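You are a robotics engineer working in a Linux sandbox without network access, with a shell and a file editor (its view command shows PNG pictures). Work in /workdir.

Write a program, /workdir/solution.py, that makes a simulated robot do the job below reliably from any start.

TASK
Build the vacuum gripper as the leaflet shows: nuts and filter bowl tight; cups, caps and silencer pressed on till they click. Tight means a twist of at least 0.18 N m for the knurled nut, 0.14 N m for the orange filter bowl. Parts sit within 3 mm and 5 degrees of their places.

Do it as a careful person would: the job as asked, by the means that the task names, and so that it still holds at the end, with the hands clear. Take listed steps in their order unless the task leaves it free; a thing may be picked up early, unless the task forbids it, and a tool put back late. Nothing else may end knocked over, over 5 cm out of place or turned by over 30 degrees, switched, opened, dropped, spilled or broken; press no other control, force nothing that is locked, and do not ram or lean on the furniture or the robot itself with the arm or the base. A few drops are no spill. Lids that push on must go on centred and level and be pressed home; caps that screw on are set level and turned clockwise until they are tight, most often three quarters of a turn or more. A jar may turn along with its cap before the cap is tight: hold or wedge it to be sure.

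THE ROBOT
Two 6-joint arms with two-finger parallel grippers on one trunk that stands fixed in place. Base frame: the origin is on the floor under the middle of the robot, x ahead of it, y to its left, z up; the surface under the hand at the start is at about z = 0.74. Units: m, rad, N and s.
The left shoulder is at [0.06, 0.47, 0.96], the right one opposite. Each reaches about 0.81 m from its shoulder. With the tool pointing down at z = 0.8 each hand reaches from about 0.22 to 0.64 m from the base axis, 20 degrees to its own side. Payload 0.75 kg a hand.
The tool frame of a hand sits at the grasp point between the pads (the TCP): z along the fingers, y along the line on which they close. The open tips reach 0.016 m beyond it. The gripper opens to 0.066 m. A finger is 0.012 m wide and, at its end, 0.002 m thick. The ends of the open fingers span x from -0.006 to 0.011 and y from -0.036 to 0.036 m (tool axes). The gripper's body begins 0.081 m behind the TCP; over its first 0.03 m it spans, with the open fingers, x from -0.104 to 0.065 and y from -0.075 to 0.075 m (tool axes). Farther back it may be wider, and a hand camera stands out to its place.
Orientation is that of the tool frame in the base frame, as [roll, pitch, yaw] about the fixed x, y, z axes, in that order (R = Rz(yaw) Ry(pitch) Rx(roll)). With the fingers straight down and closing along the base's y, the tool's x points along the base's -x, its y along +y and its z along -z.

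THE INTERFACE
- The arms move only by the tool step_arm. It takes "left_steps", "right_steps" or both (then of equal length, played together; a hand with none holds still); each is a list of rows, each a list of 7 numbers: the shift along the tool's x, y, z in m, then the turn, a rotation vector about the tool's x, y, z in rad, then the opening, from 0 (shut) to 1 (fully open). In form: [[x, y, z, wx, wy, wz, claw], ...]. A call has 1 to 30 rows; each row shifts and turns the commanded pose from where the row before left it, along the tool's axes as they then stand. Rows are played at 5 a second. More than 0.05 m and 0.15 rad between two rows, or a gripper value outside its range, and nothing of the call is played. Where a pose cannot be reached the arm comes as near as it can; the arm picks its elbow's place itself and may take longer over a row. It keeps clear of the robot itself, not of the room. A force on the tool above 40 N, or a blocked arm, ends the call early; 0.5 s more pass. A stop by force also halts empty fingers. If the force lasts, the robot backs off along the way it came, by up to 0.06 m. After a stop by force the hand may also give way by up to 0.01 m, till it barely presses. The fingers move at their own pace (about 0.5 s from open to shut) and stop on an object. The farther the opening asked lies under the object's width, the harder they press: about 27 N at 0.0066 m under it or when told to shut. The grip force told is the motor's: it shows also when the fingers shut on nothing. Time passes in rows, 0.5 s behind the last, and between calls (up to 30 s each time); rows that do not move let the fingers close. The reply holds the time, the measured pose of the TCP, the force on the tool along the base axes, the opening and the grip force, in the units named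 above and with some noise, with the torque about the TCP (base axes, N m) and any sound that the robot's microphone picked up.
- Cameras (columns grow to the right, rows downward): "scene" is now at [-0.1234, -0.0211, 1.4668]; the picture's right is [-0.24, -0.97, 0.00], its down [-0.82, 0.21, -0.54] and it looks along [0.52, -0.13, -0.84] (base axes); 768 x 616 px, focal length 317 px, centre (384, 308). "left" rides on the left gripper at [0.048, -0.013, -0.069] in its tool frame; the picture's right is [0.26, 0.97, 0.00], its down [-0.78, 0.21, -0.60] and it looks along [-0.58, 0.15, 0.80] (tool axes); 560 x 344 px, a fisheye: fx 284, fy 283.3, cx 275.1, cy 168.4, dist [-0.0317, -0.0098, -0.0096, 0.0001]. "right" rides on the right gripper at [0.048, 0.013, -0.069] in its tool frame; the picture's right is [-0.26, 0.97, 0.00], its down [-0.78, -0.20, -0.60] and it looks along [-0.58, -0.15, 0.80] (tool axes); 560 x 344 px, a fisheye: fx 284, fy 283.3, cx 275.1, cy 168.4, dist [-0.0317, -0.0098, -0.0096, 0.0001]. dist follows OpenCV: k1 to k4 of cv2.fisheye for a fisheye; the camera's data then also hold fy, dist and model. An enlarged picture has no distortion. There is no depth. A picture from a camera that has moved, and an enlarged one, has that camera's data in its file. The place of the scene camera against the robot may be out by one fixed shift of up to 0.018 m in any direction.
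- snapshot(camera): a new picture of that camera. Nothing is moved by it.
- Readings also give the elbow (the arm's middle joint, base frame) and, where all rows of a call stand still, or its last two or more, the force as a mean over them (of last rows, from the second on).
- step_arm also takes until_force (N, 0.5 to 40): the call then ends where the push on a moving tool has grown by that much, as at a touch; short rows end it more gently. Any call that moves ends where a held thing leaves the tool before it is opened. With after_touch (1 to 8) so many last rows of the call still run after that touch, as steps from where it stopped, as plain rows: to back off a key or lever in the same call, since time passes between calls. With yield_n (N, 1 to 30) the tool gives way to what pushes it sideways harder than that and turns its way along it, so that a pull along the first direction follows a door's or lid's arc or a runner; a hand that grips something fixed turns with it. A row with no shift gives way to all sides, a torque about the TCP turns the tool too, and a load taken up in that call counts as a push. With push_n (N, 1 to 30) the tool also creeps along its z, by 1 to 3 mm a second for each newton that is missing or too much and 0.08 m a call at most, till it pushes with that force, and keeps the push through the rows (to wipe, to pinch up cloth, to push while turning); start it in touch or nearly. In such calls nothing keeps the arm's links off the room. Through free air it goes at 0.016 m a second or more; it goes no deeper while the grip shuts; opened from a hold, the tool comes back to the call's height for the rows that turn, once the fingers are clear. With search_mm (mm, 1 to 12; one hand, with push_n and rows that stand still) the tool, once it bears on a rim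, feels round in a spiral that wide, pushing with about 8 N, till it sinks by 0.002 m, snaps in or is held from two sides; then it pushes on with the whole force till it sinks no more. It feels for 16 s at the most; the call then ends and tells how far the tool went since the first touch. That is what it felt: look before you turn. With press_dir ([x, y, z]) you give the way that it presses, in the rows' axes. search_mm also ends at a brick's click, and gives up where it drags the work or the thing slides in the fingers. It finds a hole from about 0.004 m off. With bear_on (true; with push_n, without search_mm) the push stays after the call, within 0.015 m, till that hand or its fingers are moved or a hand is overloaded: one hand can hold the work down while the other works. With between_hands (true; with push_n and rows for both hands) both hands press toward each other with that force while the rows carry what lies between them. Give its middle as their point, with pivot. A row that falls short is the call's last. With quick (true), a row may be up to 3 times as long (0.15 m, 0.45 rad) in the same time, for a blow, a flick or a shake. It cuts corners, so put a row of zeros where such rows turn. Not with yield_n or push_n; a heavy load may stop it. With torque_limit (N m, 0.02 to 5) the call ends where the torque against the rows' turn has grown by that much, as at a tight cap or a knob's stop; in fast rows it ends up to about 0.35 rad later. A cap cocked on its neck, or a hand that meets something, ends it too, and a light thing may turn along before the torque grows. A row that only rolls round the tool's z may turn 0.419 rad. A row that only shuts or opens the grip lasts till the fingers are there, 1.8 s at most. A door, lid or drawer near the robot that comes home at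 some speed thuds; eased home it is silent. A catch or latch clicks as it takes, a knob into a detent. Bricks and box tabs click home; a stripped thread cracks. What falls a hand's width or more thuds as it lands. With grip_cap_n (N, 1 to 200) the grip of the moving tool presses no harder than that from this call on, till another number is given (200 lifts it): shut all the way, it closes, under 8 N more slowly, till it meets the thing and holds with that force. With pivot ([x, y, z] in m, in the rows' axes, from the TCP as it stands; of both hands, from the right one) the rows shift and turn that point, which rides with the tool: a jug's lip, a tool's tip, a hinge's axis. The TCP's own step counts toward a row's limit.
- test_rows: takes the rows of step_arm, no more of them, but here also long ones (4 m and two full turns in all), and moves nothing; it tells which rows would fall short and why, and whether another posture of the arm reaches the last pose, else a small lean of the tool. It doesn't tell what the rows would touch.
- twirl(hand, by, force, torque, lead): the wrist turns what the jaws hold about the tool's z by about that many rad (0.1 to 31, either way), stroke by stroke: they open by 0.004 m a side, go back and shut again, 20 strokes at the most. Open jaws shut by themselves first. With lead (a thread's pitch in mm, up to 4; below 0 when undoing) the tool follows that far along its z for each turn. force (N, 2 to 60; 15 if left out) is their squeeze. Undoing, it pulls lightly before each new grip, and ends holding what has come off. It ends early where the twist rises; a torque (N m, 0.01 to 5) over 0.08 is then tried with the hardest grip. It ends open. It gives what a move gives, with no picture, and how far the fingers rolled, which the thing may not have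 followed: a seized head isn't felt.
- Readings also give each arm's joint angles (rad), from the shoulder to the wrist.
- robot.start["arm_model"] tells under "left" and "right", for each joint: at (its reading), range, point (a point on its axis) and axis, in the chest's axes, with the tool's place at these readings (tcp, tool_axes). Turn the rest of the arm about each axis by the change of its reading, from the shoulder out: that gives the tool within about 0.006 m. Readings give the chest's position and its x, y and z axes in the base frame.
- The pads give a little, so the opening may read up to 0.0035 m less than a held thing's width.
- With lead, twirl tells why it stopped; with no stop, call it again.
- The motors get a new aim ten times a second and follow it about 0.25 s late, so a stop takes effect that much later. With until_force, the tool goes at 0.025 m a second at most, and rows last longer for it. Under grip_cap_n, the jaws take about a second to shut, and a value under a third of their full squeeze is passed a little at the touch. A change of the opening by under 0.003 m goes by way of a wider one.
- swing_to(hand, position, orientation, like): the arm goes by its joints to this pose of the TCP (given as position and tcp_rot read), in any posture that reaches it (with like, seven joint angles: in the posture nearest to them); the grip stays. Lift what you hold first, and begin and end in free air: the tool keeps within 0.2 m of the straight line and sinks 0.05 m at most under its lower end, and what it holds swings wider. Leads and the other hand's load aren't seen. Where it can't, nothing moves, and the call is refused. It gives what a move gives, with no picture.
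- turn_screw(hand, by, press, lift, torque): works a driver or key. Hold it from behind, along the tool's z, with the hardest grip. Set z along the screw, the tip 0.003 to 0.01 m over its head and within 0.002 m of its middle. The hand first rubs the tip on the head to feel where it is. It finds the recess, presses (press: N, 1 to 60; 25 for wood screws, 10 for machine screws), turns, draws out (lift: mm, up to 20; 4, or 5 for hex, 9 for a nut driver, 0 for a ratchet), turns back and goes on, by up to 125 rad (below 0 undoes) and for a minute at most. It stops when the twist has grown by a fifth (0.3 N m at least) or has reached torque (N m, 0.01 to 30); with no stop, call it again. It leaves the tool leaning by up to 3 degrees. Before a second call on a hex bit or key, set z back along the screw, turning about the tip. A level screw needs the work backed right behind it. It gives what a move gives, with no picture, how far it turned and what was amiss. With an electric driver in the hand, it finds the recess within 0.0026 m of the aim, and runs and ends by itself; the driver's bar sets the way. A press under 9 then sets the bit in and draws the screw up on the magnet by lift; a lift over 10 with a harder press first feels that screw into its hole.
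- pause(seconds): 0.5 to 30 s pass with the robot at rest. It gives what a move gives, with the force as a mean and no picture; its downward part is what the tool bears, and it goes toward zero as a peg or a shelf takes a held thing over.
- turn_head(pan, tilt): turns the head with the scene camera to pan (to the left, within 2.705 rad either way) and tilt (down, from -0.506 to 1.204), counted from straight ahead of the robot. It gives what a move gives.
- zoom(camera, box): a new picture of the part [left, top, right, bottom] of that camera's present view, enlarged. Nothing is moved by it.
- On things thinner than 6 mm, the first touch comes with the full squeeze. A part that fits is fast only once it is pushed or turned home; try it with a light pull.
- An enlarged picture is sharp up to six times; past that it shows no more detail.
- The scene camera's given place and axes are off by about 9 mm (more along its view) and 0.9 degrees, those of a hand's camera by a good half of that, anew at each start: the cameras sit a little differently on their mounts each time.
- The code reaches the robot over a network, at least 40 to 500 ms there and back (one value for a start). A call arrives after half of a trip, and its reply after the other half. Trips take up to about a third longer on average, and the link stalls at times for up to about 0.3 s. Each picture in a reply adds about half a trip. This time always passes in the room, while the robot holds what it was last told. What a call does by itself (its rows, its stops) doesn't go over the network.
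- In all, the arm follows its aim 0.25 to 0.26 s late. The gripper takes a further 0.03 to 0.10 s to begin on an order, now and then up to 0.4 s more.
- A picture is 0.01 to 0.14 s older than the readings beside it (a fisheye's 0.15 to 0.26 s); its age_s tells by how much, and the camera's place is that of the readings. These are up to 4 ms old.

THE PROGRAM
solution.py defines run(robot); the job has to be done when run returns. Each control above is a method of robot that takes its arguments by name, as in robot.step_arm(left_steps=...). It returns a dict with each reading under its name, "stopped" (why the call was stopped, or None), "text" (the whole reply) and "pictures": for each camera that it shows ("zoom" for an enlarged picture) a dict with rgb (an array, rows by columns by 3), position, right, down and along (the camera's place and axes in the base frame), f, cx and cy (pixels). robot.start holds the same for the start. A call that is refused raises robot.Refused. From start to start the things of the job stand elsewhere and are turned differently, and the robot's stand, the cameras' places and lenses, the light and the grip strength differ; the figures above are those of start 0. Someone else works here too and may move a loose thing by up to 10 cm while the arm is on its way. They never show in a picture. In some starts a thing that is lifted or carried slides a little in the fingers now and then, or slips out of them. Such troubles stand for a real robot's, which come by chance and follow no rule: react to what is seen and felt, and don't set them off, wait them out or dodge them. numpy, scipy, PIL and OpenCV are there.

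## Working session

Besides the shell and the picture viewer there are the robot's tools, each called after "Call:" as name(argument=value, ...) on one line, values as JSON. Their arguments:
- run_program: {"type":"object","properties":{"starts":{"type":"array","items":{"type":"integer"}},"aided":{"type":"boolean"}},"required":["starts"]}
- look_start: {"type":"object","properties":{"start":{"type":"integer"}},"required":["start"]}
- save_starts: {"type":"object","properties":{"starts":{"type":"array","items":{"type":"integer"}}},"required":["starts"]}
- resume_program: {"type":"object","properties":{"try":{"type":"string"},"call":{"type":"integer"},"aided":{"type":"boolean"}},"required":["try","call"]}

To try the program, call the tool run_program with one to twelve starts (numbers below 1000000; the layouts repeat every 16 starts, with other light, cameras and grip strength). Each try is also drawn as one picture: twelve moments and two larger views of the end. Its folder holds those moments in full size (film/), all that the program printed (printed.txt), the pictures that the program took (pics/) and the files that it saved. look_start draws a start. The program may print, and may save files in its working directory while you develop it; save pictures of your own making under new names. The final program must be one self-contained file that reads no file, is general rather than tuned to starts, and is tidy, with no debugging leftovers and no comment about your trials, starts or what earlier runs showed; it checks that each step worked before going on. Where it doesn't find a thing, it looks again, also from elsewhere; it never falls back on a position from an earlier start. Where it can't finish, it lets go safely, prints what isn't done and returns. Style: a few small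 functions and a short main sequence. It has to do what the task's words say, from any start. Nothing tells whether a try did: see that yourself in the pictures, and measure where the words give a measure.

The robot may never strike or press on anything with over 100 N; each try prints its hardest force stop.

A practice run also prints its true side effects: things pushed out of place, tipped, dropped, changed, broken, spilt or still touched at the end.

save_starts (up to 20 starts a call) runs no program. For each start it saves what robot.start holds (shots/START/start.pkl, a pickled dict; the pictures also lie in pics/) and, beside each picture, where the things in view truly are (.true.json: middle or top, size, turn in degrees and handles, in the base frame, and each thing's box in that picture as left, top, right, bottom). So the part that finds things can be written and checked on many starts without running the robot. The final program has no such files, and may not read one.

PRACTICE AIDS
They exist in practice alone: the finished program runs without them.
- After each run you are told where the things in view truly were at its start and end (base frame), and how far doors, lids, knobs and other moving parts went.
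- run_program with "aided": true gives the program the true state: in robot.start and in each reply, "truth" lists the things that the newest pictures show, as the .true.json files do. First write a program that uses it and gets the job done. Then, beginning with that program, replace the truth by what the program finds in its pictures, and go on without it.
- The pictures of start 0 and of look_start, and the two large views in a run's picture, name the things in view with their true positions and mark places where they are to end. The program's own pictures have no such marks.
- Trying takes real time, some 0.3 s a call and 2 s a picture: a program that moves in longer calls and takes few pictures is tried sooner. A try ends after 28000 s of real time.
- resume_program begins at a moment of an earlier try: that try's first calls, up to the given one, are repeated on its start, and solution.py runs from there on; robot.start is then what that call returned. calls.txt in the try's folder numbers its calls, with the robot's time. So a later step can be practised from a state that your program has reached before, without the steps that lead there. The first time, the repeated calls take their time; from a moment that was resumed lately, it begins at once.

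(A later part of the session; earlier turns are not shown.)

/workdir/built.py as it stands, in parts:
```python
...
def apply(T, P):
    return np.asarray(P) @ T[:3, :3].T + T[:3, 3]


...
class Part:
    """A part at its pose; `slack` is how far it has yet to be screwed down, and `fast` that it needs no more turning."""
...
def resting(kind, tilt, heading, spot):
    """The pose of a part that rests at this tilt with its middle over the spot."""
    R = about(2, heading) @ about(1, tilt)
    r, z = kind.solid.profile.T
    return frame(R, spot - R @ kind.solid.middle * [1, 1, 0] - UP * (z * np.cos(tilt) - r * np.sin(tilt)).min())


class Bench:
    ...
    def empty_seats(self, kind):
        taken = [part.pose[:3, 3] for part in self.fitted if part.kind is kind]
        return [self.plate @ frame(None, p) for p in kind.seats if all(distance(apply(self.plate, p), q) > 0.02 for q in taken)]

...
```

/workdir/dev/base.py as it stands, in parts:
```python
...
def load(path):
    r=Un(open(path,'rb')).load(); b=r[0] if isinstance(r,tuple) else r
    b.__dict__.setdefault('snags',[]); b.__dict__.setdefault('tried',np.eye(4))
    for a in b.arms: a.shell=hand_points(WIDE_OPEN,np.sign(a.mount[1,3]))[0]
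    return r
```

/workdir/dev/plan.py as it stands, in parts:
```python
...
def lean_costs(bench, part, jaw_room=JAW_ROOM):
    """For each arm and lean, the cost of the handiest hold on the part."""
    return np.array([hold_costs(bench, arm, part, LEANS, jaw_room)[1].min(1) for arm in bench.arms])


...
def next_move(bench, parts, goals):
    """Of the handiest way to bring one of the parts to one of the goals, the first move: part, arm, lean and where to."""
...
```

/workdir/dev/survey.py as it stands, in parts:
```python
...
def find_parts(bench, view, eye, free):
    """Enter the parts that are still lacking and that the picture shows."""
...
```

```bash
cd /workdir; cat dev/look.py; cat dev/survey.py
```

```text
from plan import *

def log(*a): pass  # dev
def show(*a): pass  # dev
def truth(*a): return ''  # dev
def traced(arm): return ''  # dev
def checkpoint(*a): pass  # dev
def keep(*a): pass  # dev
# ---------------------------------------------------------------- looking

PLATE_VIEWS = [(0, 0.4, 0, 0.24), (0.6, 0.5, 0.5, 0.21), (-0.6, 0.5, -0.5, 0.21), (0, 0.2, 1.5, 0.19), (0, 0.2, -1.5, 0.19),
               (0, 0.7, 0, 0.2)]


def give_way_to(bench, arm):
    for other in bench.arms:
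        if other is not arm:
            other.park()


def find_fingers(arm):
    """Find how the camera sits on the hand."""
    for roll in (0, 0.8, -0.8, 1.6):
        arm.swing(arm.parking @ frame(about(2, roll)))
        arm.grip(0.04)
        mount, share = fit_fingers(arm.zoom((275, 172), 330), arm.width, arm.mount)
        log('fingers', share, mount[:3, 3] * 1000)  # dev
        if share > 0.7:
            arm.mount, arm.opening = mount, WIDE_OPEN
            return arm.park()
    raise Trouble(f"the {arm.side} camera does not show its fingers")


def find_bench(bench):
    """Find the plate, which sets the bench's frame, and the big things round the mat."""
    for pan, tilt in ((0, 0.9), (0.2, 0.8), (-0.2, 1.0), (0, 0.7)):
        bench.robot.turn_head(pan=pan, tilt=tilt)
        bench.overview = View(bench.robot.snapshot(camera="scene")["pictures"]["scene"])
        guess = find_plate(bench.overview)
        middle, half = bench.overview.project(guess[:3, 3]), np.array(bench.overview.rgb.shape[1::-1]) / 12
        view = View(bench.robot.zoom(camera="scene", box=np.r_[middle - half, middle + half].tolist())["pictures"]["zoom"])
        seen, share, _ = seek_plate(view, guess, FITTINGS, 0.015, 0.025)
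        log('plate', share, (view.T @ seen)[:3, 3])  # dev
        if share > 0.6:
            plate = view.T @ seen
            bench.plate = frame(about(2, np.arctan2(plate[1, 0], plate[0, 0])), [*plate[:2, 3], PLATE_TOP])
            bench.eye = bench.plate @ inv(seen)
            bench.clearance = map_clutter(bench)
            return
    raise Trouble("the plate is not to be seen")


def look_at_plate(bench, arm, off=0.0):
    """Take a picture, and learn from the plate in it where the hand is; the guess may be `off` by this angle."""
    view, guess, solids = arm.snapshot(), inv(arm.eye) @ bench.plate, bench.solids()
    seen, share, doubt = fit_edges(view, lambda eye: plate_edges(eye, 0.0012, solids), guess, [6, 5, 4, 3, 2, 1.5, 1, 1],
                                   [0.005] * 3 + [0.03] * 3, arm.sees_past_load)
    if off or share < 0.5:
        seen, share, doubt = seek_plate(view, guess, solids, max(off, 0.03), max(off, 0.03) / 5, arm.sees_past_load)
    x = gap(arm.hand, bench.plate @ inv(seen) @ inv(arm.mount)); log('  plate view', round(share, 2), x[:3] * 1000, np.degrees(x[3:]))  # dev
    show(view, 'plate', plate_edges(inv(seen)[:3, 3], 0.002, solids)[0], seen, guess)  # dev
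    if share > 0.5:
        arm.learn(bench.plate, seen, 3 * doubt)
    return view, share > 0.5


def calibrate(bench):
    """Let each arm learn where its fingers really are, by looking at the plate from several sides."""
    near, far = sorted(bench.arms, key=lambda arm: distance(arm.shoulder, bench.plate[:3, 3]))
    for arm in (near, far):
        arm.errors[:3], arm.front, views = near.errors[:3], bench.plate[0, 3] + 0.05, 0
        for wish in 2 * PLATE_VIEWS:
            hand = viewpoint(bench, arm, bench.plate[:3, 3], *wish)
            if hand is not None and views < 6:
                arm.travel(hand)
                views += look_at_plate(bench, arm, 0.05 if views else 0.15)[1]
        log('cal', views, arm.errors * 1000)  # dev
        arm.park()
        if views < 3:
            raise Trouble(f"the {arm.side} camera does not show the plate")


def follow_plate(bench, view):
    """Keep the bench's frame on the plate, should the scene camera show that the mat has slid."""
    to_eye, offsets = inv(bench.eye), steps(0.012, 0.001)
    seen, share, _ = seek_shape(view, lambda eye, step: plate_edges(eye, step, bench.solids()), to_eye @ bench.plate,
                                shifts_in(to_eye[:3, :3], offsets, offsets, [0]),
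                                doubt_in(to_eye[:3, :3], [0.003, 0.003, 1e-4], [1e-3, 1e-3, 0.01]), ahead)
    slide = bench.plate @ inv(bench.eye @ seen)
    log('  plate slid', round(share, 2), gap(bench.plate, bench.eye @ seen) * 1000)  # dev
    if share > 0.4 and distance(apply(slide, bench.plate[:3, 3]), bench.plate[:3, 3]) > 0.001:
        bench.eye = slide @ bench.eye
        for arm in bench.arms:
            arm.errors[:6] = gap(MIDDLE, slide @ arm.foot(arm.errors) @ MIDDLE)


def take_stock(bench):
    """See what is fitted and what lies about: with the scene camera, and with the hands for what that does not show."""
    view = mosaic(bench.robot, bench.overview, apply(inv(bench.eye) @ bench.plate, grid([-0.52, 0.52], [-0.25, 0.26], [-0.02])))
    follow_plate(bench, view)
    keep(bench, view)  # dev
    for part in list(bench.fitted):
        on_top = max((other for other in bench.fitted if distance(other.pose[:2, 3], part.pose[:2, 3]) < 0.01),
                     key=lambda other: KINDS.index(other.kind))
        share = fit_on_seat(view, bench.eye, part.kind, part.pose, bench.in_sight(bench.eye, ahead, part))[1]
        log('  fitted', part.kind.name, part is on_top, round(share, 2))  # dev
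        if part is on_top and share < 0.22:
            bench.fitted.remove(part)
    bench.loose = []
    find_parts(bench, view, bench.eye, ahead)
    show(view, 'stock', np.vstack([np.zeros((1, 3))] + [apply(p.pose, p.kind.solid.edges((inv(p.pose) @ bench.eye)[:3, 3], MM)[0]) for p in bench.loose + bench.fitted]), inv(bench.eye), inv(bench.eye))  # dev
    log('stock', len(bench.fitted), len(bench.loose), [(p.kind.name, getattr(p, 'dbg', 0), round(p.pose[2, 2], 2)) for p in bench.loose if p.pose[2, 2] < .99 or getattr(p, 'dbg', [0])[0] == 'seat' or sum(getattr(p, 'dbg', [0])) < 1.1])  # dev
    for x in (0.0, -0.25, 0.25, -0.1, 0.1, -0.4, 0.4):
        place = apply(bench.plate, [x, 0, 0])
        arm = min(bench.arms, key=lambda arm: distance(arm.shoulder, place))
        hand = viewpoint(bench, arm, place, 0, 0.1, 0, 0.22)
        if hand is not None and any(map(bench.lacks, KINDS)):
            give_way_to(bench, arm)
            arm.travel(hand)
            find_parts(bench, arm.snapshot(), arm.eye, arm.sees)
            log('  sweep', x, len(bench.loose))  # dev


def look_at_part(bench, arm, part):
    """Find the part near where it should be, however it lies."""
    view, free = arm.close_up(part.middle, part.kind.solid.reach + 0.016), bench.in_sight(arm.eye, arm.sees)
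    seen, share = make_out(bench, view, arm.eye, part.kind, unit(part.middle - arm.eye[:3, 3]), 0.012, 0.7, free, [part.pose])
    if not part.kind.either_way:
        seen, share = which_way_round(view, arm.eye, seen, share, free)
    log('  part view', round(share, 2), (seen.middle - part.middle) * 1000, part.pose[:3, 2], seen.pose[:3, 2], truth(bench, seen))  # dev
    show(view, 'part', part.kind.solid.edges((inv(seen.pose) @ arm.eye)[:3, 3], MM)[0], inv(arm.eye) @ seen.pose, inv(arm.eye) @ seen.pose)  # dev
    if share < 0.45:
        bench.misses.append(part.middle)
        raise Trouble(f"the {part.kind.name} is not where it was")
    part.pose = seen.pose


def look_at_seat(bench, arm, kind, seat):
    """The part as it sits over its seat. A nut fits there either way up."""
    look_at_plate(bench, arm)
    view = arm.close_up(apply(seat, kind.solid.middle + UP * kind.rim / 2), kind.solid.reach + kind.rim / 2 + 0.005)
    others = copy.copy(bench)
    others.fitted = [part for part in bench.fitted if part.pose is not seat]
    free = others.in_sight(arm.eye, arm.sees)
    part, share = fit_on_seat(view, arm.eye, kind, seat, free)
    if kind is NUT:
        part, share = which_way_round(view, arm.eye, part, share, free)
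    log('  seat view', round(share, 2), (part.pose[:3, 3] - seat[:3, 3]) * 1000, truth(bench, part))  # dev
    show(view, 'seat', kind.solid.edges((inv(part.pose) @ arm.eye)[:3, 3], MM)[0], inv(arm.eye) @ part.pose, inv(arm.eye) @ seat)  # dev
    if share < 0.4:
        raise Trouble(f"the {kind.name} is not on its seat")
    return part


def has_slid(arm, view):
    """Whether the edges of the part in the hand have moved since it was last found there."""
    T = inv(arm.mount) @ arm.held
    P, D = arm.load.kind.solid.edges(inv(T)[:3, 3], MM)
    P, D = apply(T, P), D @ T[:3, :3].T
    uv, normals = edge_normals(view, P[arm.sees(P)], D[arm.sees(P)])
    (then, sure_then), (now, sure_now) = (nearest_edges(v, uv, normals, 2.5) for v in (arm.last_view, view))
    log('  moved', round(np.average(abs(now - then) > 1, weights=sure_then * sure_now + 1e-6), 2))  # dev
    return np.average(abs(now - then) > 1, weights=sure_then * sure_now + 1e-6) > 0.4


def look_at_load(arm, view):
    """Find how the part sits between the fingers; a shift or a turn is believed only if it fits clearly better."""
    if not arm.holds(arm.load.kind):
        raise Trouble(f"the {arm.load.kind.name} is not in the hand")
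    if arm.last_view is not None and not has_slid(arm, view):
        return
    guess, pads, merits, fits = inv(arm.mount) @ arm.held, inv(arm.mount) @ frame(None, UP * PAD), [], []
    wobble = 0.05 if arm.load.kind in (BOWL, CUP) else 0.003
    for shift, turn, odds in ((0, 0, 0), (0.009, 0, 0.15), (0.009, 0.3, 0.25)):
        slips = grid(steps(shift * 2 / 3, 0.00075), steps(shift, 0.00075), steps(turn, 0.075))
        moves = pads @ frame(about(1, slips[:, 2]), slips[:, [0, 0, 1]] * [1, 0, 1]) @ inv(pads)
        doubt = doubt_in(pads[:3, :3], [7e-4 + shift / 7, 3e-4, 6e-4 + shift / 7], [wobble, wobble + turn / 30, 0.003],
                         pads[:3, 3] - guess[:3, 3])
        seen, share, _ = seek_shape(view, arm.load.kind.solid.edges, guess, moves, doubt, arm.sees)
        merits.append(share - odds)
        fits.append(arm.mount @ seen)
    x = gap(arm.held, fits[np.argmax(merits)]); log('  load view', np.array(merits), x[:3] * 1000, np.degrees(x[3:]))  # dev
    seen = inv(arm.mount) @ fits[np.argmax(merits)]; show(view, 'load', arm.load.kind.solid.edges(inv(seen)[:3, 3], MM)[0], seen, guess)  # dev
    arm.held, arm.last_view = fits[np.argmax(merits)], view
from bench import *

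# ---------------------------------------------------------------- finding the parts


def ahead(P):
    return P[:, 2] > 0


def mosaic(robot, overview, corners, scale=5):
    """The scene camera's view of these points, pieced together from enlarged pictures."""
    size = np.array(overview.rgb.shape[1::-1])
    uv = np.clip(overview.project(corners), 0, size - 1)
    low, high, tile = uv.min(0), uv.max(0), size / scale
    view = copy.copy(overview)
    view.f, view.c, view.smooth = scale * overview.f, scale * (overview.c - low), {}
    view.rgb = np.zeros((*(scale * (high - low))[::-1].astype(int), 3), np.float32)
    for corner in grid(*(np.linspace(a, max(a, b - t), int((b - a) / (t - 2)) + 1) for a, b, t in zip(low, high, tile))):
        part = View(robot.zoom(camera="scene", box=np.r_[corner, corner + tile].tolist())["pictures"]["zoom"])
        samples = grid(*(np.arange(4, n - 4, 8.0) for n in size))
        gain = overview.colours(overview.project(part.rays(samples))).mean(0) / part.colours(samples).mean(0)
        k = view.f / part.f
        cv2.warpAffine(np.float32(part.rgb * gain), np.column_stack([np.diag(k), view.c - k * part.c]), view.rgb.shape[1::-1],
                       view.rgb, borderMode=cv2.BORDER_TRANSPARENT)
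    return view


def hues(rgb):
    r, g, b = np.moveaxis(np.log(rgb + 4.0), -1, 0)
    return np.stack([r - g, b - g, g - np.log(MAT_COLOUR[1] + 4)], -1)


def map_clutter(bench):
    """For each cell of the table, how far it is from anything big that stands behind or beside the mat."""
    cells = grid(*MAP, [0]).reshape(len(MAP[0]), -1, 3)
    seen, off_mat = hues(top_view(bench.overview, bench.eye, TABLE_TOP, *MAP)), bench.off_mat(cells)
    table = np.median(seen[(off_mat > 0.015) & (off_mat < 0.04)], axis=0)
    other = np.linalg.norm((seen - table) / [0.08, 0.08, 0.22], axis=2) > 1
    big = np.uint8(other & (off_mat > 0.015) & (cells[..., 0] > bench.plate[0, 3] - 0.18))
    for operation, size in ((cv2.MORPH_CLOSE, 3), (cv2.MORPH_CLOSE, 11), (cv2.MORPH_OPEN, 17)):
        big = cv2.morphologyEx(big, operation, np.ones((size, size)))
    return cv2.distanceTransform(1 - big, cv2.DIST_L2, 5) * CELL


def oddness(bench, part):
    """How unusual it is for a loose part to lie like this: tipped over, off the mat, or not on what is under it."""
    cos, floor = part.pose[2, 2], bench.floor(part.middle)
    lowest = part.pose[2, 3] + (part.kind.solid.profile @ [-np.sqrt(max(0, 1 - cos ** 2)), cos]).min()
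    propped = 0.3 < abs(cos) < 0.995 and floor != TABLE_TOP and part.kind is not CUP
    return (0.08 * sum([cos < 0.995, cos < -0.3, propped]) + 0.15 * sum([floor == PLATE_TOP, abs(lowest - floor) > 0.004])
            + 0.03 * (floor == TABLE_TOP) + 8 * max(0, bench.off_mat(part.middle)) ** 2)


def fit_part(view, eye, kind, pose, span, free):
    """The part as it fits the picture best, sought up to `span` aside of this pose, and the share of its edges found."""
    to_eye = inv(eye)
    offsets = steps(span, max(0.0006, span / 12, 1.5 * distance(pose[:3, 3], eye[:3, 3]) / view.f[0]))
    moves = shifts_in(to_eye[:3, :3], offsets, offsets, [0])
    doubt = doubt_in(to_eye[:3, :3], [0.003, 0.003, 0.0015], [0.01 if abs(pose[2, 2]) > 0.995 else 0.12] * 3)
    seen, share, _ = seek_shape(view, kind.solid.edges, to_eye @ pose, moves, doubt, free)
    part = Part(kind, eye @ seen)
    if kind.either_way and part.pose[:3, 2] @ [0.3, 0, 1] < -0.1:
        part.pose = part.end_for_end
    return part, share


def which_way_round(view, eye, part, share, free):
    """This fit, or that of the part turned end for end if its found edges outnumber its missed ones by clearly more."""
    other = fit_part(view, eye, part.kind, part.end_for_end, 0.006, free)
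    return max((part, share), other, key=lambda fit: fit[0].edge_count(eye) * (fit[1] - 0.5) - 10 * (fit is other))


def fit_on_seat(view, eye, kind, seat, free):
    """The part as it fits the picture best at any height over the seat, and the share of its edges found."""
    to_eye = inv(eye)
    moves = shifts_in(to_eye[:3, :3], [0], [0], steps(0.002, 0.0005))
    doubt = doubt_in(to_eye[:3, :3], [0.0004, 0.0004, 0.0015], [0.01] * 3)
    fits = [seek_shape(view, kind.solid.edges, to_eye @ shifted(seat, height * UP), moves, doubt, free)
            for height in np.arange(0, kind.rim + 0.002, 0.004)]
    seen, share, _ = max(fits, key=lambda fit: fit[1])
    return Part(kind, eye @ seen), share


def ways_to_lie(bench, kind, start, ray, tilts):
    """The poses in which a part that is seen from `start` along the ray may rest on the plate, the mat or the table."""
    poses = []
    for floor, tilt in grid([PLATE_TOP, MAT_TOP, TABLE_TOP], [tilt for tilt in tilts if tilt < 2 or not kind.either_way]):
        spot = start + ray * (Part(kind, resting(kind, tilt, 0, floor * UP)).middle[2] - start[2]) / ray[2]
        if floor in bench.floor(spot + grid([-0.008, 0.008], [-0.008, 0.008], [0])):
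            poses += [resting(kind, tilt, heading, np.r_[spot[:2], floor]) for heading in (TURNS[::3] if tilt % np.pi else [0])]
    return poses


def make_out(bench, view, eye, kind, ray, span, sure, free, guesses=()):
    """The part on this ray and the share of its edges found; short of the share `sure`, tilted poses are tried too.
    A guess gives way only to a clearly better fit."""
    def merit(fit):
        return np.sqrt(fit[0].edge_count(eye)) * (fit[1] - 0.2 - oddness(bench, fit[0]) + 0.1 * (fit in fits[:len(guesses)]))

    fits = [fit_part(view, eye, kind, pose, span, free) for pose in guesses]
    for tilts in ([0, np.pi], [0.38, 0.84, 1.48, 2.5]):
        fits += [fit_part(view, eye, kind, pose, span, free) for pose in ways_to_lie(bench, kind, eye[:3, 3], ray, tilts)]
        part, share = max(fits, key=merit, default=(None, 0.0))
        if share > sure:
            break
    return part, share


def covered(view, T, P):
    """The pixels within the outline of these points of the frame T."""
    outline = cv2.convexHull(np.int32(view.project(apply(T, P))))
    return cv2.fillConvexPoly(np.zeros(view.rgb.shape[:2], np.uint8), outline, 1) > 0


def standing_out(bench, view, eye, free, scale):
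    """The picture's hues, and how much each pixel differs from the ground about it and is none of the bench's own."""
    T, sheet = inv(eye) @ bench.plate, grid(steps(1, 0.25), steps(1, 0.25), [1])
    mat = apply(T, grid(steps(0.36, 0.02), MAT_MIDDLE[1] + steps(0.12, 0.02), [MAT_TOP - PLATE_TOP]))
    mat = view.project(mat[view.holds(view.project(mat)) & free(mat)])
    rgb = cv2.GaussianBlur(view.rgb, (0, 0), 1) * np.float32(MAT_COLOUR / np.median(view.colours(mat), axis=0))
    top = covered(view, T, sheet * [*PLATE_HALF, 0])
    nest = covered(view, T, np.vstack([sheet * [*PLATE_HALF + 0.011, z] for z in (-0.018, -0.004)]))
    ground = np.where(nest[..., None], MAT_COLOUR, rgb)
    ground = cv2.medianBlur(np.uint8(np.clip(ground / 2, 0, 255)), 2 * int(0.04 * scale) + 1) * 2.0
    ground[top] = np.median(rgb[top], axis=0) if top.any() else 0
    seen = hues(rgb)
    odd = np.clip(np.linalg.norm((seen - hues(ground)) / [0.1, 0.1, 0.12], axis=2) - 0.6, 0, 1)
    posts = [(solid.radius, p, solid.high) for solid, p in bench.solids()]
    posts += [(radius, [x, y, MAT_TOP - PLATE_TOP], high) for x, y, radius, high in PEGS]
    for radius, p, high in posts:
        odd[covered(view, T, np.vstack([p + about(2, TURNS) @ [radius, 0, z] for z in (0, high)]))] = 0
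    odd[(nest & ~top | covered(view, T, LABEL)) & (np.abs(seen[..., :2]).max(2) < 0.13)] = 0
    return seen, odd


def spots(kind, seen, odd, scale):
    """The middles of the patches that are like this kind in colour and size, the clearest first, and how clear each is."""
    beyond = np.maximum(kind.colour[:, 0] - seen, seen - kind.colour[:, 1]) / [0.08, 0.08, 0.15]
    like = cv2.resize(np.float32(odd * np.clip(1 - beyond.max(2), 0, 1)), None, fx=0.5, fy=0.5, interpolation=cv2.INTER_AREA)
    size = 0.2 * kind.solid.reach * scale
    peaks = cv2.GaussianBlur(like, (0, 0), size) - 1.5 * cv2.GaussianBlur(like, (0, 0), 3 * size)
    v, u = np.nonzero((peaks == cv2.dilate(peaks, np.ones((4 * int(size) + 1,) * 2))) & (peaks > 0.1))
    return sorted(zip(peaks[v, u], 2 * np.column_stack([u, v]) + 0.5), key=lambda spot: -spot[0])


def candidates(bench, view, eye, kind, patches, free, scale):
    """Possible parts of this kind, each with its merit: on a seat that should be empty, or lying about."""
    found, seats = [], bench.empty_seats(kind)
    for seat in seats:
        column = view.project(apply(inv(eye) @ seat, kind.solid.middle + np.outer(np.linspace(0, kind.rim, 9), UP)))
        if any(distance(column, uv).min() < 15 + 8 * MM * scale for _, uv in patches):
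            fits = [fit_on_seat(view, eye, kind, seat, bench.in_sight(eye, free))]
            for heading in TURNS[::6] if fits[0][1] < 0.75 else []:
                cocked = fits[0][0].pose @ frame(about(2, heading) @ about(1, 0.25))
                fits.append(fit_part(view, eye, kind, cocked, 0.004, bench.in_sight(eye, free)))
            part, share = max(fits, key=lambda fit: fit[1] + 0.15 * (fit is fits[0]))
            found.append((1.5 * share, part))
            part.dbg = ('seat', [round(float(f[1]), 2) for f in fits])  # dev
    for contrast, uv in patches[:len(seats) + 8]:
        if sum(merit > 1.15 for merit, _ in found) >= len(seats):
            break
        ray = eye[:3, :3] @ view.rays(uv)
        if free(view.rays(uv)[None] * 0.3)[0] and bench.off_clutter(eye[:3, 3] + ray * (0.755 - eye[2, 3]) / ray[2]) > 0:
            part, share = make_out(bench, view, eye, kind, ray, 0.5 * kind.solid.reach, 0.68, free)
            if share:
                missed = sum(distance(part.middle, miss) < 0.015 for miss in bench.misses)
                found.append((contrast + share - oddness(bench, part) - 0.2 * missed, part))
                part.dbg = (round(float(contrast), 2), round(float(share), 2))  # dev
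    return found


def find_parts(bench, view, eye, free):
    """Enter the parts that are still lacking and that the picture shows."""
    scale = view.f[0] * -eye[2, 2] / (eye[2, 3] - MAT_TOP)
    seen, odd = standing_out(bench, view, eye, free, scale)
    found = [one for kind in filter(bench.lacks, KINDS)
             for one in candidates(bench, view, eye, kind, spots(kind, seen, odd, scale), free, scale)]
    bench.dbg = found  # dev
    for merit, part in sorted(found, key=lambda one: -one[0]):
        apart = (distance(part.middle, other.middle) > 0.7 * (part.kind.solid.reach + other.kind.solid.reach)
                 for other in bench.loose)
        if merit > 0.7 and bench.lacks(part.kind) and all(apart):
            bench.enter(part)
```

```bash
cd /tmp/w7_start7; cat > t.py <<'E'
import sys; sys.path.insert(0,'/workdir/dev')
import base; from job import *
base.SPY.append(None)
b,v=base.load('/workdir/runs/036_start7/cp/0154_stock.pkl')
np.set_printoptions(precision=1,suppress=True,linewidth=320)
find_parts(b,v,b.eye,ahead)
b.loose=b.loose
p=apply(b.plate,[0.056,-0.167,0]); p[2]=MAT_TOP; print(p)
for tilt in (0,np.pi):
    nut=Part(NUT,resting(NUT,tilt,0,p)); b.loose.append(nut)
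    print(lean_costs(b,nut))
    try:
        r=next_move(b,[nut],[b.empty_seats(NUT)[3]]); print(r[1].side,r[2],b.last_cost)
    except Trouble as e: print(e)
    b.loose.remove(nut)
E
python3 t.py; sed -n 150,175p /workdir/runs/036_start7/calls.txt | cut -c1-150; ls /workdir/runs/036_start7/pics | tail -20
```

```text
[ 0.3 -0.1  0.7]
[[ inf  inf  inf  inf  inf  inf  inf  inf  inf  inf  inf  inf  inf  inf  inf  inf 25.5  2.4  2.   1.8  1.7  1.5  1.3  1.2  1.3  1.3  1.3  1.5  1.7  1.8  2.  26.3  inf  inf  inf  inf  inf  inf  inf  inf  inf  inf  inf  inf  inf  inf  inf  inf  inf]
 [ inf  inf  inf  inf  inf  inf  inf  inf  inf  inf  inf  inf  inf  inf  inf  inf 25.5  2.7  1.9  1.8  1.7  1.5  1.3  1.1  1.   1.1  1.3  1.5  1.7  1.8  1.9  2.1 25.8  inf  inf  inf  inf  inf  inf  inf  inf  inf  inf  inf  inf  inf  inf  inf  inf]]
right 0.0 1.2895317328665041
[[ inf  inf  inf  inf  inf  inf  inf  inf  inf  inf  inf  inf  inf  inf  inf  inf  inf  inf  inf  inf  inf  inf  inf  inf  inf  inf  inf  inf  inf  inf  inf  inf  inf  inf  inf  inf  inf  inf  inf  inf  inf  inf  inf  inf  inf  inf  inf  inf 24.3]
 [ 3.2  inf  inf  inf  inf  inf  inf  inf  inf  inf  inf  inf  inf  inf  inf  inf  inf  inf  inf  inf  inf  inf  inf  inf  inf  inf  inf  inf  inf  inf  inf  inf  inf  inf  inf  inf  inf  inf  inf  inf  inf  inf  inf  inf  inf  inf  inf  inf  3.6]]
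right 2.4000000000000004 12.620633722258642
150 270.0 s zoom
151 270.3 s zoom
152 270.7 s zoom
153 271.0 s zoom
154 271.3 s zoom
155 281.4 s step_arm
156 282.3 s step_arm
157 282.5 s snapshot
158 294.8 s step_arm
159 295.9 s step_arm
160 302.0 s step_arm
161 302.9 s swing_to
162 303.1 s zoom
163 303.4 s zoom
164 303.8 s zoom
165 304.1 s zoom
166 304.5 s zoom
167 304.8 s zoom
168 305.1 s zoom
169 305.4 s zoom
170 315.7 s step_arm
171 316.6 s step_arm
172 316.8 s snapshot
173 324.0 s step_arm
174 325.3 s step_arm
175 331.2 s step_arm
187_right.json
187_right.png
193_zoom.json
193_zoom.png
194_zoom.json
194_zoom.png
195_zoom.json
195_zoom.png
196_zoom.json
196_zoom.png
197_zoom.json
197_zoom.png
198_zoom.json
198_zoom.png
199_zoom.json
199_zoom.png
200_zoom.json
200_zoom.png
203_right.json
203_right.png
```

View /workdir/runs/036_start7/pics/187_right.png

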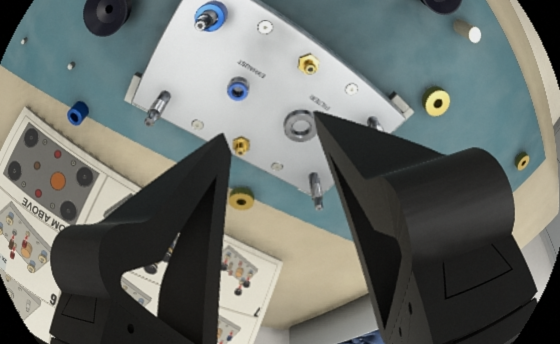

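```bash
cd /workdir; cat runs/036_start7/pics/187_right.json | head -c 900; echo; cat dev/sight.py | head -90; grep -n "def \|^class " dev/arm.py; grep -n "NUT\b" dev/model.py
```

```text
{"position": [0.3531, -0.0766, 0.9466], "right": [-0.5742, 0.8183, 0.0275], "down": [0.605, 0.4016, 0.6875], "along": [0.5515, 0.4114, -0.7256], "f": 284.0, "cx": 275.1, "cy": 168.4, "fy": 283.3, "dist": [-0.0317, -0.0098, -0.0096, 0.0001], "model": "fisheye", "age_s": 0.204}
from model import *

# ---------------------------------------------------------------- fitting shapes to pictures


def fit_edges(view, edges, T, spreads, sigma, free=None):
    """Move the pose T (thing in the camera's axes) till the thing's edges lie on those of the picture.

    Gives the pose, the share of edge points that found their edge, and the pose's covariance."""
    prior, weight = T, np.linalg.inv(sigma) if np.ndim(sigma) == 2 else np.diag(1 / np.asarray(sigma, float) ** 2)
    for spread in spreads:
        P, D = edges(inv(T)[:3, 3])
        P, D = apply(T, P), D @ T[:3, :3].T
        uv, n = edge_normals(view, P, D)
        use = view.holds(uv) & (P[:, 2] > 0.01) & (True if free is None else free(P))
        if use.sum() < 15:
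            return prior, 0.0, np.linalg.inv(weight)
        P, uv, n = P[use], uv[use], n[use]
        r, sure = nearest_edges(view, uv, n, spread)
        slope = np.column_stack([((view.project(P + e) - uv) * n).sum(1) for e in 1e-5 * np.eye(3)]) / 1e-5
        J = np.hstack([slope, np.cross(P - T[:3, 3], slope)])
        x, x0 = np.zeros(6), gap(T, prior)
        for _ in range(5):
            w = sure / (1 + ((r - J @ x) / (0.7 * spread)) ** 2) ** 2 / spread ** 2 / 4
            H = J.T @ (J * w[:, None]) + weight
            x = np.linalg.solve(H, J.T @ (w * r) + weight @ x0)
        T = nudge(T, x)
    return T, np.mean((np.abs(r - J @ x) < spreads[-1]) * sure), np.linalg.inv(H)


def best_moves(view, P, D, moves, blur, count=1):
    """Of the given moves (4 x 4 each), those that best lay the edge points P on the picture's edges, each in its own way."""
    uv, n = edge_normals(view, P, D)
    use = view.holds(uv, -30)
    if not use.any():
        return moves[:1]
    uv = view.project(np.einsum("tij,pj->tpi", moves[:, :3, :3], P[use], optimize=True) + moves[:, None, :3, 3])
    across = n[use] * max(1, 0.7 * blur)
    step = np.linalg.norm(view.colours(uv + across, blur) - view.colours(uv - across, blur), axis=2)
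    score, best = (np.tanh(step / 25) * view.holds(uv)).sum(1), []
    for _ in range(count):
        best.append(score.argmax())
        score[((uv - uv[best[-1]]) ** 2).sum((1, 2)) <= use.sum() * (4 * blur) ** 2] = -1
    return moves[best]


def fit_fingers(view, width, mount):
    """The camera's true pose in the frame of the fingers, from their dark tips in its picture."""
    P, D = finger_edges(width)
    T = inv(mount)
    shifts = grid(*[steps(0.02, 0.0018)] * 3)
    _, n = edge_normals(view, apply(T, P[::3]), D[::3] @ T[:3, :3].T)
    uv = view.project(apply(T, P[::3]) + shifts[:, None])
    outside, inside = (view.colours(uv + side * 4 * n, 2.0).max(2) + 10 for side in (1, -1))
    score, fits = np.tanh(np.log(outside / inside)).mean(1), []
    for _ in range(5):
        shift = shifts[score.argmax()]
        score[np.linalg.norm(shifts - shift, axis=1) < 0.003] = -1
        fits.append(fit_edges(view, lambda eye: (P, D), nudge(T, np.r_[shift, 0, 0, 0]), [7, 5, 4, 3, 2, 1.5, 1, 1],
                              [0.005] * 3 + [0.008] * 3))
    T, share, _ = max(fits, key=lambda fit: fit[1])
    return inv(T), share


def top_view(view, eye, z, xs, ys):
    """The level plane at height z as the view shows it, over the grid xs by ys."""
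    uv = view.project(apply(inv(eye), grid(xs, ys, [z])))
    return (view.colours(uv) * view.holds(uv)[:, None]).reshape(len(xs), len(ys), 3)


def find_plate(view):
    """Roughly, the plate's pose in the scene camera's axes: a grey oblong on the blue-green mat."""
    eye, cell = view.T, 0.002
    xs, ys = np.arange(0.2, 0.8, cell), np.arange(-0.6, 0.6, cell)
    rgb = top_view(view, eye, PLATE_TOP, xs, ys)
    teal = (rgb[..., 1] + rgb[..., 2] - 2 * rgb[..., 0]) / (rgb.sum(2) + 30)
    teal = np.float32(teal > 0.6 * np.percentile(teal, 85))
    found = []
    for yaw in steps(0.6, 0.05) - np.pi / 2:
        local = np.abs(grid(steps(0.14, cell), steps(0.14, cell)) @ rot([0, 0, yaw])[:2, :2])
        out = (local - PLATE_HALF).max(1).reshape(141, 141)
        inner, ring = (out < 0) & (out > -0.02), (out > 0) & (out < 0.025)
        score = cv2.filter2D(teal, -1, ring / ring.sum() - inner / inner.sum(), borderType=cv2.BORDER_CONSTANT)
        i, j = np.unravel_index(score.argmax(), score.shape)
        found.append((score.max(), yaw, xs[i], ys[j]))
    _, yaw, x, y = max(found)
    return inv(eye) @ frame(rot([0, 0, yaw]), [x, y, PLATE_TOP])


def seek_plate(view, T, solids, turn, shift, free=None):
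12:class Trouble(Exception):
16:class NoWay(Trouble):
20:def tool_axes(heading, tilt, roll=0.0):
25:class Chain:
28:    def __init__(self, model, chest):
38:    def pose(self, q):
44:    def joints(self, T, roll=0.0):
56:class Arm:
60:    def __init__(self, robot, side):
76:    def note(self, reply):
85:    def foot(errors):
88:    def hand_at(self, q, errors=None):
92:    def joints_for(self, hand, roll=0.0):
97:    def hand(self):
101:    def eye(self):
105:    def shoulder(self):
109:    def clicked(self):
112:    def holds(self, kind):
115:    def strain(self, hands):
123:    def within_reach(self, hand, front=np.inf):
129:    def under_deck(self, hands):
135:    def raised(self, hand, height=SAFE_HEIGHT):
139:    def miss(self, hand):
142:    def learn(self, plate, seen, doubt):
144:        def surprise(errors):
157:    def swing(self, hand):
166:    def play(self, aims, pace=0.2, **options):
184:    def move(self, *hands, **options):
193:    def allow(self, hand, share):
197:    def lift(self, by, pace=0.1):
200:    def travel(self, goal):
209:    def park(self):
214:    def settle(self, hand, within):
222:    def lower(self, hand, step, push=0.005):
235:    def grip(self, opening):
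239:    def snapshot(self):
243:    def zoom(self, middle, size):
249:    def close_up(self, p, radius):
253:    def sees(self, P):
257:    def sees_past_load(self, P):
50:NUT = Kind("nut", Solid([(5.65, 0), (8.55, 0), (9, 0.5), (9, 3), (13.25, 3), (13.25, 12), (5.2, 12)], faint=(3,)),
60:KINDS = [CARTRIDGE, BOWL, SPACER, NUT, CAP, SILENCER, CUP]
```

```bash
cd /workdir; sed -n 1,75p dev/model.py; sed -n 56,112p dev/arm.py; sed -n 236,262p dev/arm.py; grep -n "class View" -A32 dev/geo.py dev/model.py | cut -c1-160 | head -60; cat dev/tload.py | head -30
```

```text
from geo import *

# ---------------------------------------------------------------- the things, in mm

PLATE_TOP, MAT_TOP, TABLE_TOP = 0.766, 0.748, 0.740
STUDS = [(x, y) for y in (38, -38) for x in (-75, 75)]
NIPPLES = [(0, 44), (0, -44)]
FILTER, EXHAUST = (-28, 0), (30, 0)

STUD = Solid([(0, 0.2), (4.83, 0.2), (4.83, 14.57), (4.95, 14.57), (4.95, 28.07), (3.5, 29.85), (3.5, 38.36), (2.4, 40),
              (1.6, 40), (0, 40)], faint=(2,))
SCREW = Solid([(0, 0), (5.35, 0), (4.3, 0.55), (0, 0.55)])
NIPPLE = Solid([(0, 0), (6.5, 0), (6.5, 1.4), (6.5, 2.8), (6.5, 4.2), (4.2, 4.2), (4.2, 11.37), (3, 12.92), (1.86, 12.92),
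                (0, 12.92)], faint=(1, 2, 3, 4, 5))
BOSS = Solid([(0, 0.2), (13.5, 0.2), (13.5, 7.1), (12.7, 7.92), (8.26, 7.92), (7.45, 7.1), (7.45, 0.3), (0, 0.3)])
PORT = Solid([(0, 0.2), (8, 0.2), (8, 7.27), (7, 7.75), (7, 10.4), (4.26, 10.5), (3.7, 9.5), (3.7, 3), (0, 3)], faint=(6, 7))
FITTINGS = [(solid, np.array([x, y, 0]) * MM) for solid, places in (
    (STUD, STUDS), (SCREW, [(x, y) for x in (-40, 40) for y in (-48, 48)]), (NIPPLE, NIPPLES), (BOSS, [FILTER]),
    (PORT, [EXHAUST])) for x, y in places]
PLATE_HALF = np.array([99.28, 59.08]) * MM
MAT_MIDDLE, MAT_HALF = np.array([0, -47.5]) * MM, np.array([398, 158.5]) * MM
PEGS = np.array([(x, y, 4.2, 6) for x in (-230, -170) for y in (53, -11)] + [(-300, 23.5, 11.5, 6), (200, -156, 8.5, 10)]
                + [(x, y, 3, 7) for x in (174.5, 252) for y in (63, -13.5)]) * MM
LABEL = grid([-66, 66], [-198, -178], [-18]) * MM
MAT_COLOUR = np.array([95, 125, 146])
PITCH, PAD = 1.5 * MM, 10.5 * MM
FINGER_OUTLINE = np.array([(-15.54, 2.79, -15), (-4.84, -0.28, 15.8), (4.84, -0.13, 16.2), (4.84, 1.4, 16.29),
                           (9.09, 11.08, -5)]) * MM


class Kind:
    """A kind of part. `hold` is the height at which to grip it. `heights` are those of its foot over the plate where it
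    clears all at its seat, where it would stop if it missed its fitting, where it rests when put on, and where it is
    home. `colour` gives the ranges of log(red / green), log(blue / green) and log(green / the mat's green)."""

    def __init__(self, name, solid, seats, hold, heights, colour, clicks=False, twist=0.0, either_way=False):
        self.name, self.solid, self.hold, self.width = name, solid, hold * MM, 2 * solid.radius
        self.seats = np.array([(x, y, heights[3]) for x, y in seats]) * MM
        self.clear, self.rim, self.thread = (np.array(heights[:3]) - heights[3]) * MM
        self.colour, self.clicks, self.twist, self.either_way = np.array(colour), clicks, twist, either_way


CARTRIDGE = Kind("filter cartridge", Solid([(0, 0), (6, 0), (7, 1), (7, 25), (6, 26), (0, 26)], faint=(1, 4)),
                 [FILTER], 20, (8, 8, 0.2, 0.2), [(-0.06, 0.04), (-0.05, 0.1), (-0.1, 2)], either_way=True)
BOWL = Kind("filter bowl",
            Solid([(14, 0), (17.4, 0), (17.4, 12), (17, 12), (17, 31), (14, 33), (0, 33), (0, 30), (14, 30)], faint=(3, 8)),
            [FILTER], 23, (26, 9, 4.7, 0.2), [(0.18, 0.7), (-1.3, -0.4), (-0.7, 2)], twist=0.14)
SPACER = Kind("spacer", Solid([(5.3, 0), (9.4, 0), (9.4, 15.6), (9, 16), (5.75, 16), (5.3, 15.5)], faint=(0, 2, 5)),
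              STUDS, 10, (40, 40, 0, 0), [(-3, -0.35), (0.4, 3), (-2.5, 2)], either_way=True)
NUT = Kind("nut", Solid([(5.65, 0), (8.55, 0), (9, 0.5), (9, 3), (13.25, 3), (13.25, 12), (5.2, 12)], faint=(3,)),
           STUDS, 8.5, (40, 40, 25, 16), [(-0.15, 0.16), (-0.8, -0.1), (-0.7, 2)], twist=0.18)
CAP = Kind("cap", Solid([(4.45, 0), (7.95, 0), (7.95, 14.5), (6.45, 16), (0, 16), (0, 10), (4.45, 10)], faint=(6,)),
           NIPPLES, 10, (13, 13, 4, 4), [(0.7, 3), (-0.25, 0.3), (-2, 2)], clicks=True)
SILENCER = Kind("silencer",
                Solid([(0, 0), (3.7, 0), (3.7, 8), (7, 8), (8, 9.4), (8, 33.8), (6.55, 36), (0, 36)], faint=(2, 3)),
                [EXHAUST], 26, (10.5, 10.5, 1.5, 1.5), [(0.2, 0.38), (-0.6, -0.33), (-1.3, -0.15)], clicks=True)
CUP = Kind("cup", Solid([(4.2, 0), (8, 0), (8.65, 0.7), (8.65, 9.4), (18, 12.9), (18, 14), (12, 17.7), (20, 24.6), (20, 26),
                         (18.9, 26), (11, 19.5), (3.65, 18)], faint=(1, 9)),
           STUDS, 24, (40, 40, 30, 30), [(-0.2, 0.2), (0.05, 0.5), (-4, -0.7)], clicks=True)
KINDS = [CARTRIDGE, BOWL, SPACER, NUT, CAP, SILENCER, CUP]


def plate_edges(eye, step, solids=FITTINGS):
    corners = np.array([(-1, -1), (1, -1), (1, 1), (-1, 1), (-1, -1)]) * PLATE_HALF
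    found = [line_edges(np.column_stack([corners, np.full(5, -0.9 * MM)]), 3 * step)]
    for solid, p in solids:
        P, D = solid.edges(eye - p, step)
        found.append((P + p, D))
    P, D = (np.vstack(x) for x in zip(*found))
    seen = np.ones(len(P), bool)
    for solid, p in solids:
        if solid.high > 3 * MM:
            seen &= ~solid.hides(P - p, eye - p)
    return P[seen], D[seen]

class Arm:
    """One arm with its camera. Poses are those of the real fingers in the bench's frame: the arm learns how they
    differ from its readings (a shift of its foot, an offset in each joint, a shift of the hand) from the plate."""

    def __init__(self, robot, side):
        self.robot, self.side, self.sounds, self.front = robot, side, "", 0.5
        self.load = self.held = self.last_view = None
        self.trace = []  # dev
        self.chain = Chain(robot.start["arm_model"][side], robot.start["chest position"])
        self.errors = np.r_[np.zeros(12), 0.0033, 0, -0.001, np.zeros(3)]
        self.doubt = np.diag(np.r_[0.02, 0.02, 0.008, 0.005, 0.005, 0.02, 0.01, 0.01, 0.01, 0.04, 0.04, 0.03,
                                   [0.002] * 3, [0.008] * 3] ** 2)
        self.note(robot.start)
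        self.aim, self.sag, self.opening = self.q, np.array([0, -0.021, -0.009, 0, 0, 0]), WIDE_OPEN
        self.lens = View(robot.start["pictures"][side])
        self.mount = inv(self.hand) @ self.lens.T
        outward = np.sign(self.chain.shoulder[1])
        self.shell = hand_points(WIDE_OPEN, -outward)[0]
        self.parking = frame(tool_axes(0.4 * outward, 0), [0.3, 0.58 * outward, 1.02])

    def note(self, reply):
        axes = Rotation.from_euler("xyz", reply[self.side + "_tcp_rot"]).as_matrix()
        roll = reply[self.side + "_joint angles"][4] * self.chain.signs[3]
        self.q = self.chain.joints(frame(axes, reply[self.side + "_position"]), roll)
        self.width = reply[self.side + "_gripper_width"]
        self.force, self.torque = reply[self.side + "_contact_force"], reply[self.side + "_ft_torque"]
        self.sounds += " ".join(line for line in reply["text"].splitlines() if "heard" in line)

    @staticmethod
    def foot(errors):
        return nudge(MIDDLE, errors[:6]) @ inv(MIDDLE)

    def hand_at(self, q, errors=None):
        errors = self.errors if errors is None else errors
        return self.foot(errors) @ self.chain.pose(q + errors[6:12]) @ nudge(np.eye(4), errors[12:])

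    def joints_for(self, hand, roll=0.0):
        tool = inv(self.foot(self.errors)) @ hand @ inv(nudge(np.eye(4), self.errors[12:]))
        return self.chain.joints(tool, roll) - self.errors[6:12]

    @property
    def hand(self):
        return self.hand_at(self.q)

    @property
    def eye(self):
        return self.hand @ self.mount

    @property
    def shoulder(self):
        return apply(self.foot(self.errors), self.chain.shoulder)

    @property
    def clicked(self):
        return self.sounds.rfind("snap") > self.sounds.rfind("pop")

    def holds(self, kind):
        self.opening = opening
        self.play([self.aim])

    def snapshot(self):
        self.play([self.aim])
        return View(self.robot.snapshot(camera=self.side)["pictures"][self.side])

    def zoom(self, middle, size):
        self.play([self.aim])
        u, v = np.clip(middle, size / 2, np.array(self.lens.rgb.shape[1::-1]) - size / 2)
        box = [float(x) for x in (u - size / 2, v - size / 2, u + size / 2, v + size / 2)]
        return View(self.robot.zoom(camera=self.side, box=box)["pictures"]["zoom"])

    def close_up(self, p, radius):
        p = apply(inv(self.eye), p)
        return self.zoom(self.lens.project(p), min(330, 2 * self.lens.f[0] * radius / np.linalg.norm(p)))

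    def sees(self, P):
        """Which points, in the camera's axes, are not behind the fingers."""
        return past_fingers(apply(self.mount, P), self.mount[:3, 3], self.width)

    def sees_past_load(self, P):
        if self.load is None:
            return self.sees(P)
        eye = inv(self.held) @ self.mount
        return self.sees(P) & ~self.load.kind.solid.hides(apply(eye, P), eye[:3, 3])
dev/geo.py:101:class View:
dev/geo.py-102-    """One picture with its lens; T is the camera's pose as the robot reads it."""
dev/geo.py-103-
dev/geo.py-104-    def __init__(self, pic):
dev/geo.py-105-        self.rgb = np.asarray(pic["rgb"], np.float32)
dev/geo.py-106-        axes = np.column_stack([pic["right"], pic["down"], pic["along"]])
dev/geo.py-107-        self.T = frame(Rotation.from_matrix(axes).as_matrix(), pic["position"])
dev/geo.py-108-        self.f = np.array([pic["f"], pic.get("fy", pic["f"])])
dev/geo.py-109-        self.c = np.array([pic["cx"], pic["cy"]]) - 0.5
dev/geo.py-110-        self.k = pic["dist"] if pic.get("model") == "fisheye" else None
dev/geo.py-111-        self.smooth = {}
dev/geo.py-112-
dev/geo.py-113-    def bend(self, angle):
dev/geo.py-114-        return angle * np.polyval([*self.k[::-1], 1.0], angle ** 2)
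dev/geo.py-115-
dev/geo.py-116-    def project(self, P):
dev/geo.py-117-        P = np.asarray(P, float)
dev/geo.py-118-        if self.k is None:
dev/geo.py-119-            return P[..., :2] / np.maximum(P[..., 2:], 1e-4) * self.f + self.c
dev/geo.py-120-        r = np.linalg.norm(P[..., :2], axis=-1, keepdims=True) + 1e-12
dev/geo.py-121-        return P[..., :2] / r * self.bend(np.minimum(np.arctan2(r, P[..., 2:]), 1.2)) * self.f + self.c
dev/geo.py-122-
dev/geo.py-123-    def rays(self, uv):
dev/geo.py-124-        m = (np.asarray(uv, float) - self.c) / self.f
dev/geo.py-125-        r = np.linalg.norm(m, axis=-1, keepdims=True) + 1e-12
dev/geo.py-126-        if self.k is None:
dev/geo.py-127-            angle = np.arctan(r)
dev/geo.py-128-        else:
dev/geo.py-129-            table = np.linspace(0, 1.25, 400)
dev/geo.py-130-            angle = np.interp(r, self.bend(table), table)
dev/geo.py-131-        return np.concatenate([m / r * np.sin(angle), np.cos(angle)], axis=-1)
dev/geo.py-132-
dev/geo.py-133-    def holds(self, uv, margin=3):
"""Offline: refit the first load picture of each pick."""
import sys,os,re,glob,json,pickle
sys.path.insert(0,'/workdir/dev'); os.makedirs('/tmp/t_start0',exist_ok=True); os.chdir('/tmp/t_start0')
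import base,du,look
from job import *
class R: start=None; Refused=Exception
base.SPY.append(base.Spy(R))
out=[]
look.log=lambda *a: out.append(a); look.show=lambda *a: None
def cases(kinds):
    for run in sorted(glob.glob('/workdir/runs/'+sys.argv[1]+'*')):
        L=open(run+'/log.txt').read().split('\n'); loads=sorted(int(os.path.basename(f)[:4]) for f in glob.glob(run+'/ov/*_load.jpg'))
        b=base.Un(open(sorted(glob.glob(run+'/cp/*_cup.pkl')+glob.glob(run+'/cp/*_cartridge.pkl'))[0],'rb')).load()
        for i,l in enumerate(L):
            m=re.match(r'(\d+) \d+ (.*) (left|right) (\S+) final',l)
            if m and m[2].split()[-1] in kinds:
                nxt=L[i+1:i+9]; w=[x for x in nxt if x.startswith('  width')]; t=[x for x in nxt if 'over seat' in x]
                if not w or not t: continue
                n=min(k for k in loads if k>int(m[1])); kind=[k for k in KINDS if k.name==m[2]][0]
                arm=copy.copy(b.arms[m[3]=='right']); arm.width=float(w[0].split()[1]); h=np.array(w[0].split('[')[1][:-1].split(),float)*MM
                Rr=tool_axes(0,float(m[4])); arm.held=frame(Rr.T,h*[1,0,1])@frame(None,-UP*kind.hold); arm.load=Part(kind,None); arm.last_view=None
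                ref=cv2.resize(cv2.imread(f'{run}/ov/{n:04d}_load.jpg'),(140,86),interpolation=cv2.INTER_AREA)*1.0
                f=min((x for x in glob.glob(f'{run}/pics/*_{m[3]}.png') if n-5<int(os.path.basename(x).split('_')[0])<n*1.1+30),key=lambda x:abs(cv2.resize(cv2.imread(x),(140,86),interpolation=cv2.INTER_AREA)-ref).mean())
                pic=json.load(open(f[:-4]+'.json')); pic['rgb']=cv2.imread(f)[...,::-1]
                yield os.path.basename(run),n,arm,View(pic),h,t[0].split('err')[-1],m[4]
ims=[]
for run,n,arm,view,h,t,lean in cases(sys.argv[2].split(',')):
    out.clear(); look.look_at_load(arm,view); print(run,n,lean,(h*1000).round(1),*out[-1][1:],'|',t)
    T=inv(arm.mount)@arm.held; P=apply(T,arm.load.kind.solid.edges(inv(T)[:3,3],MM)[0]); P=P[arm.sees(P)]
    ims.append(du.dots(view.rgb,view.project(P),(255,0,255),2)[20:420,380:780])
```

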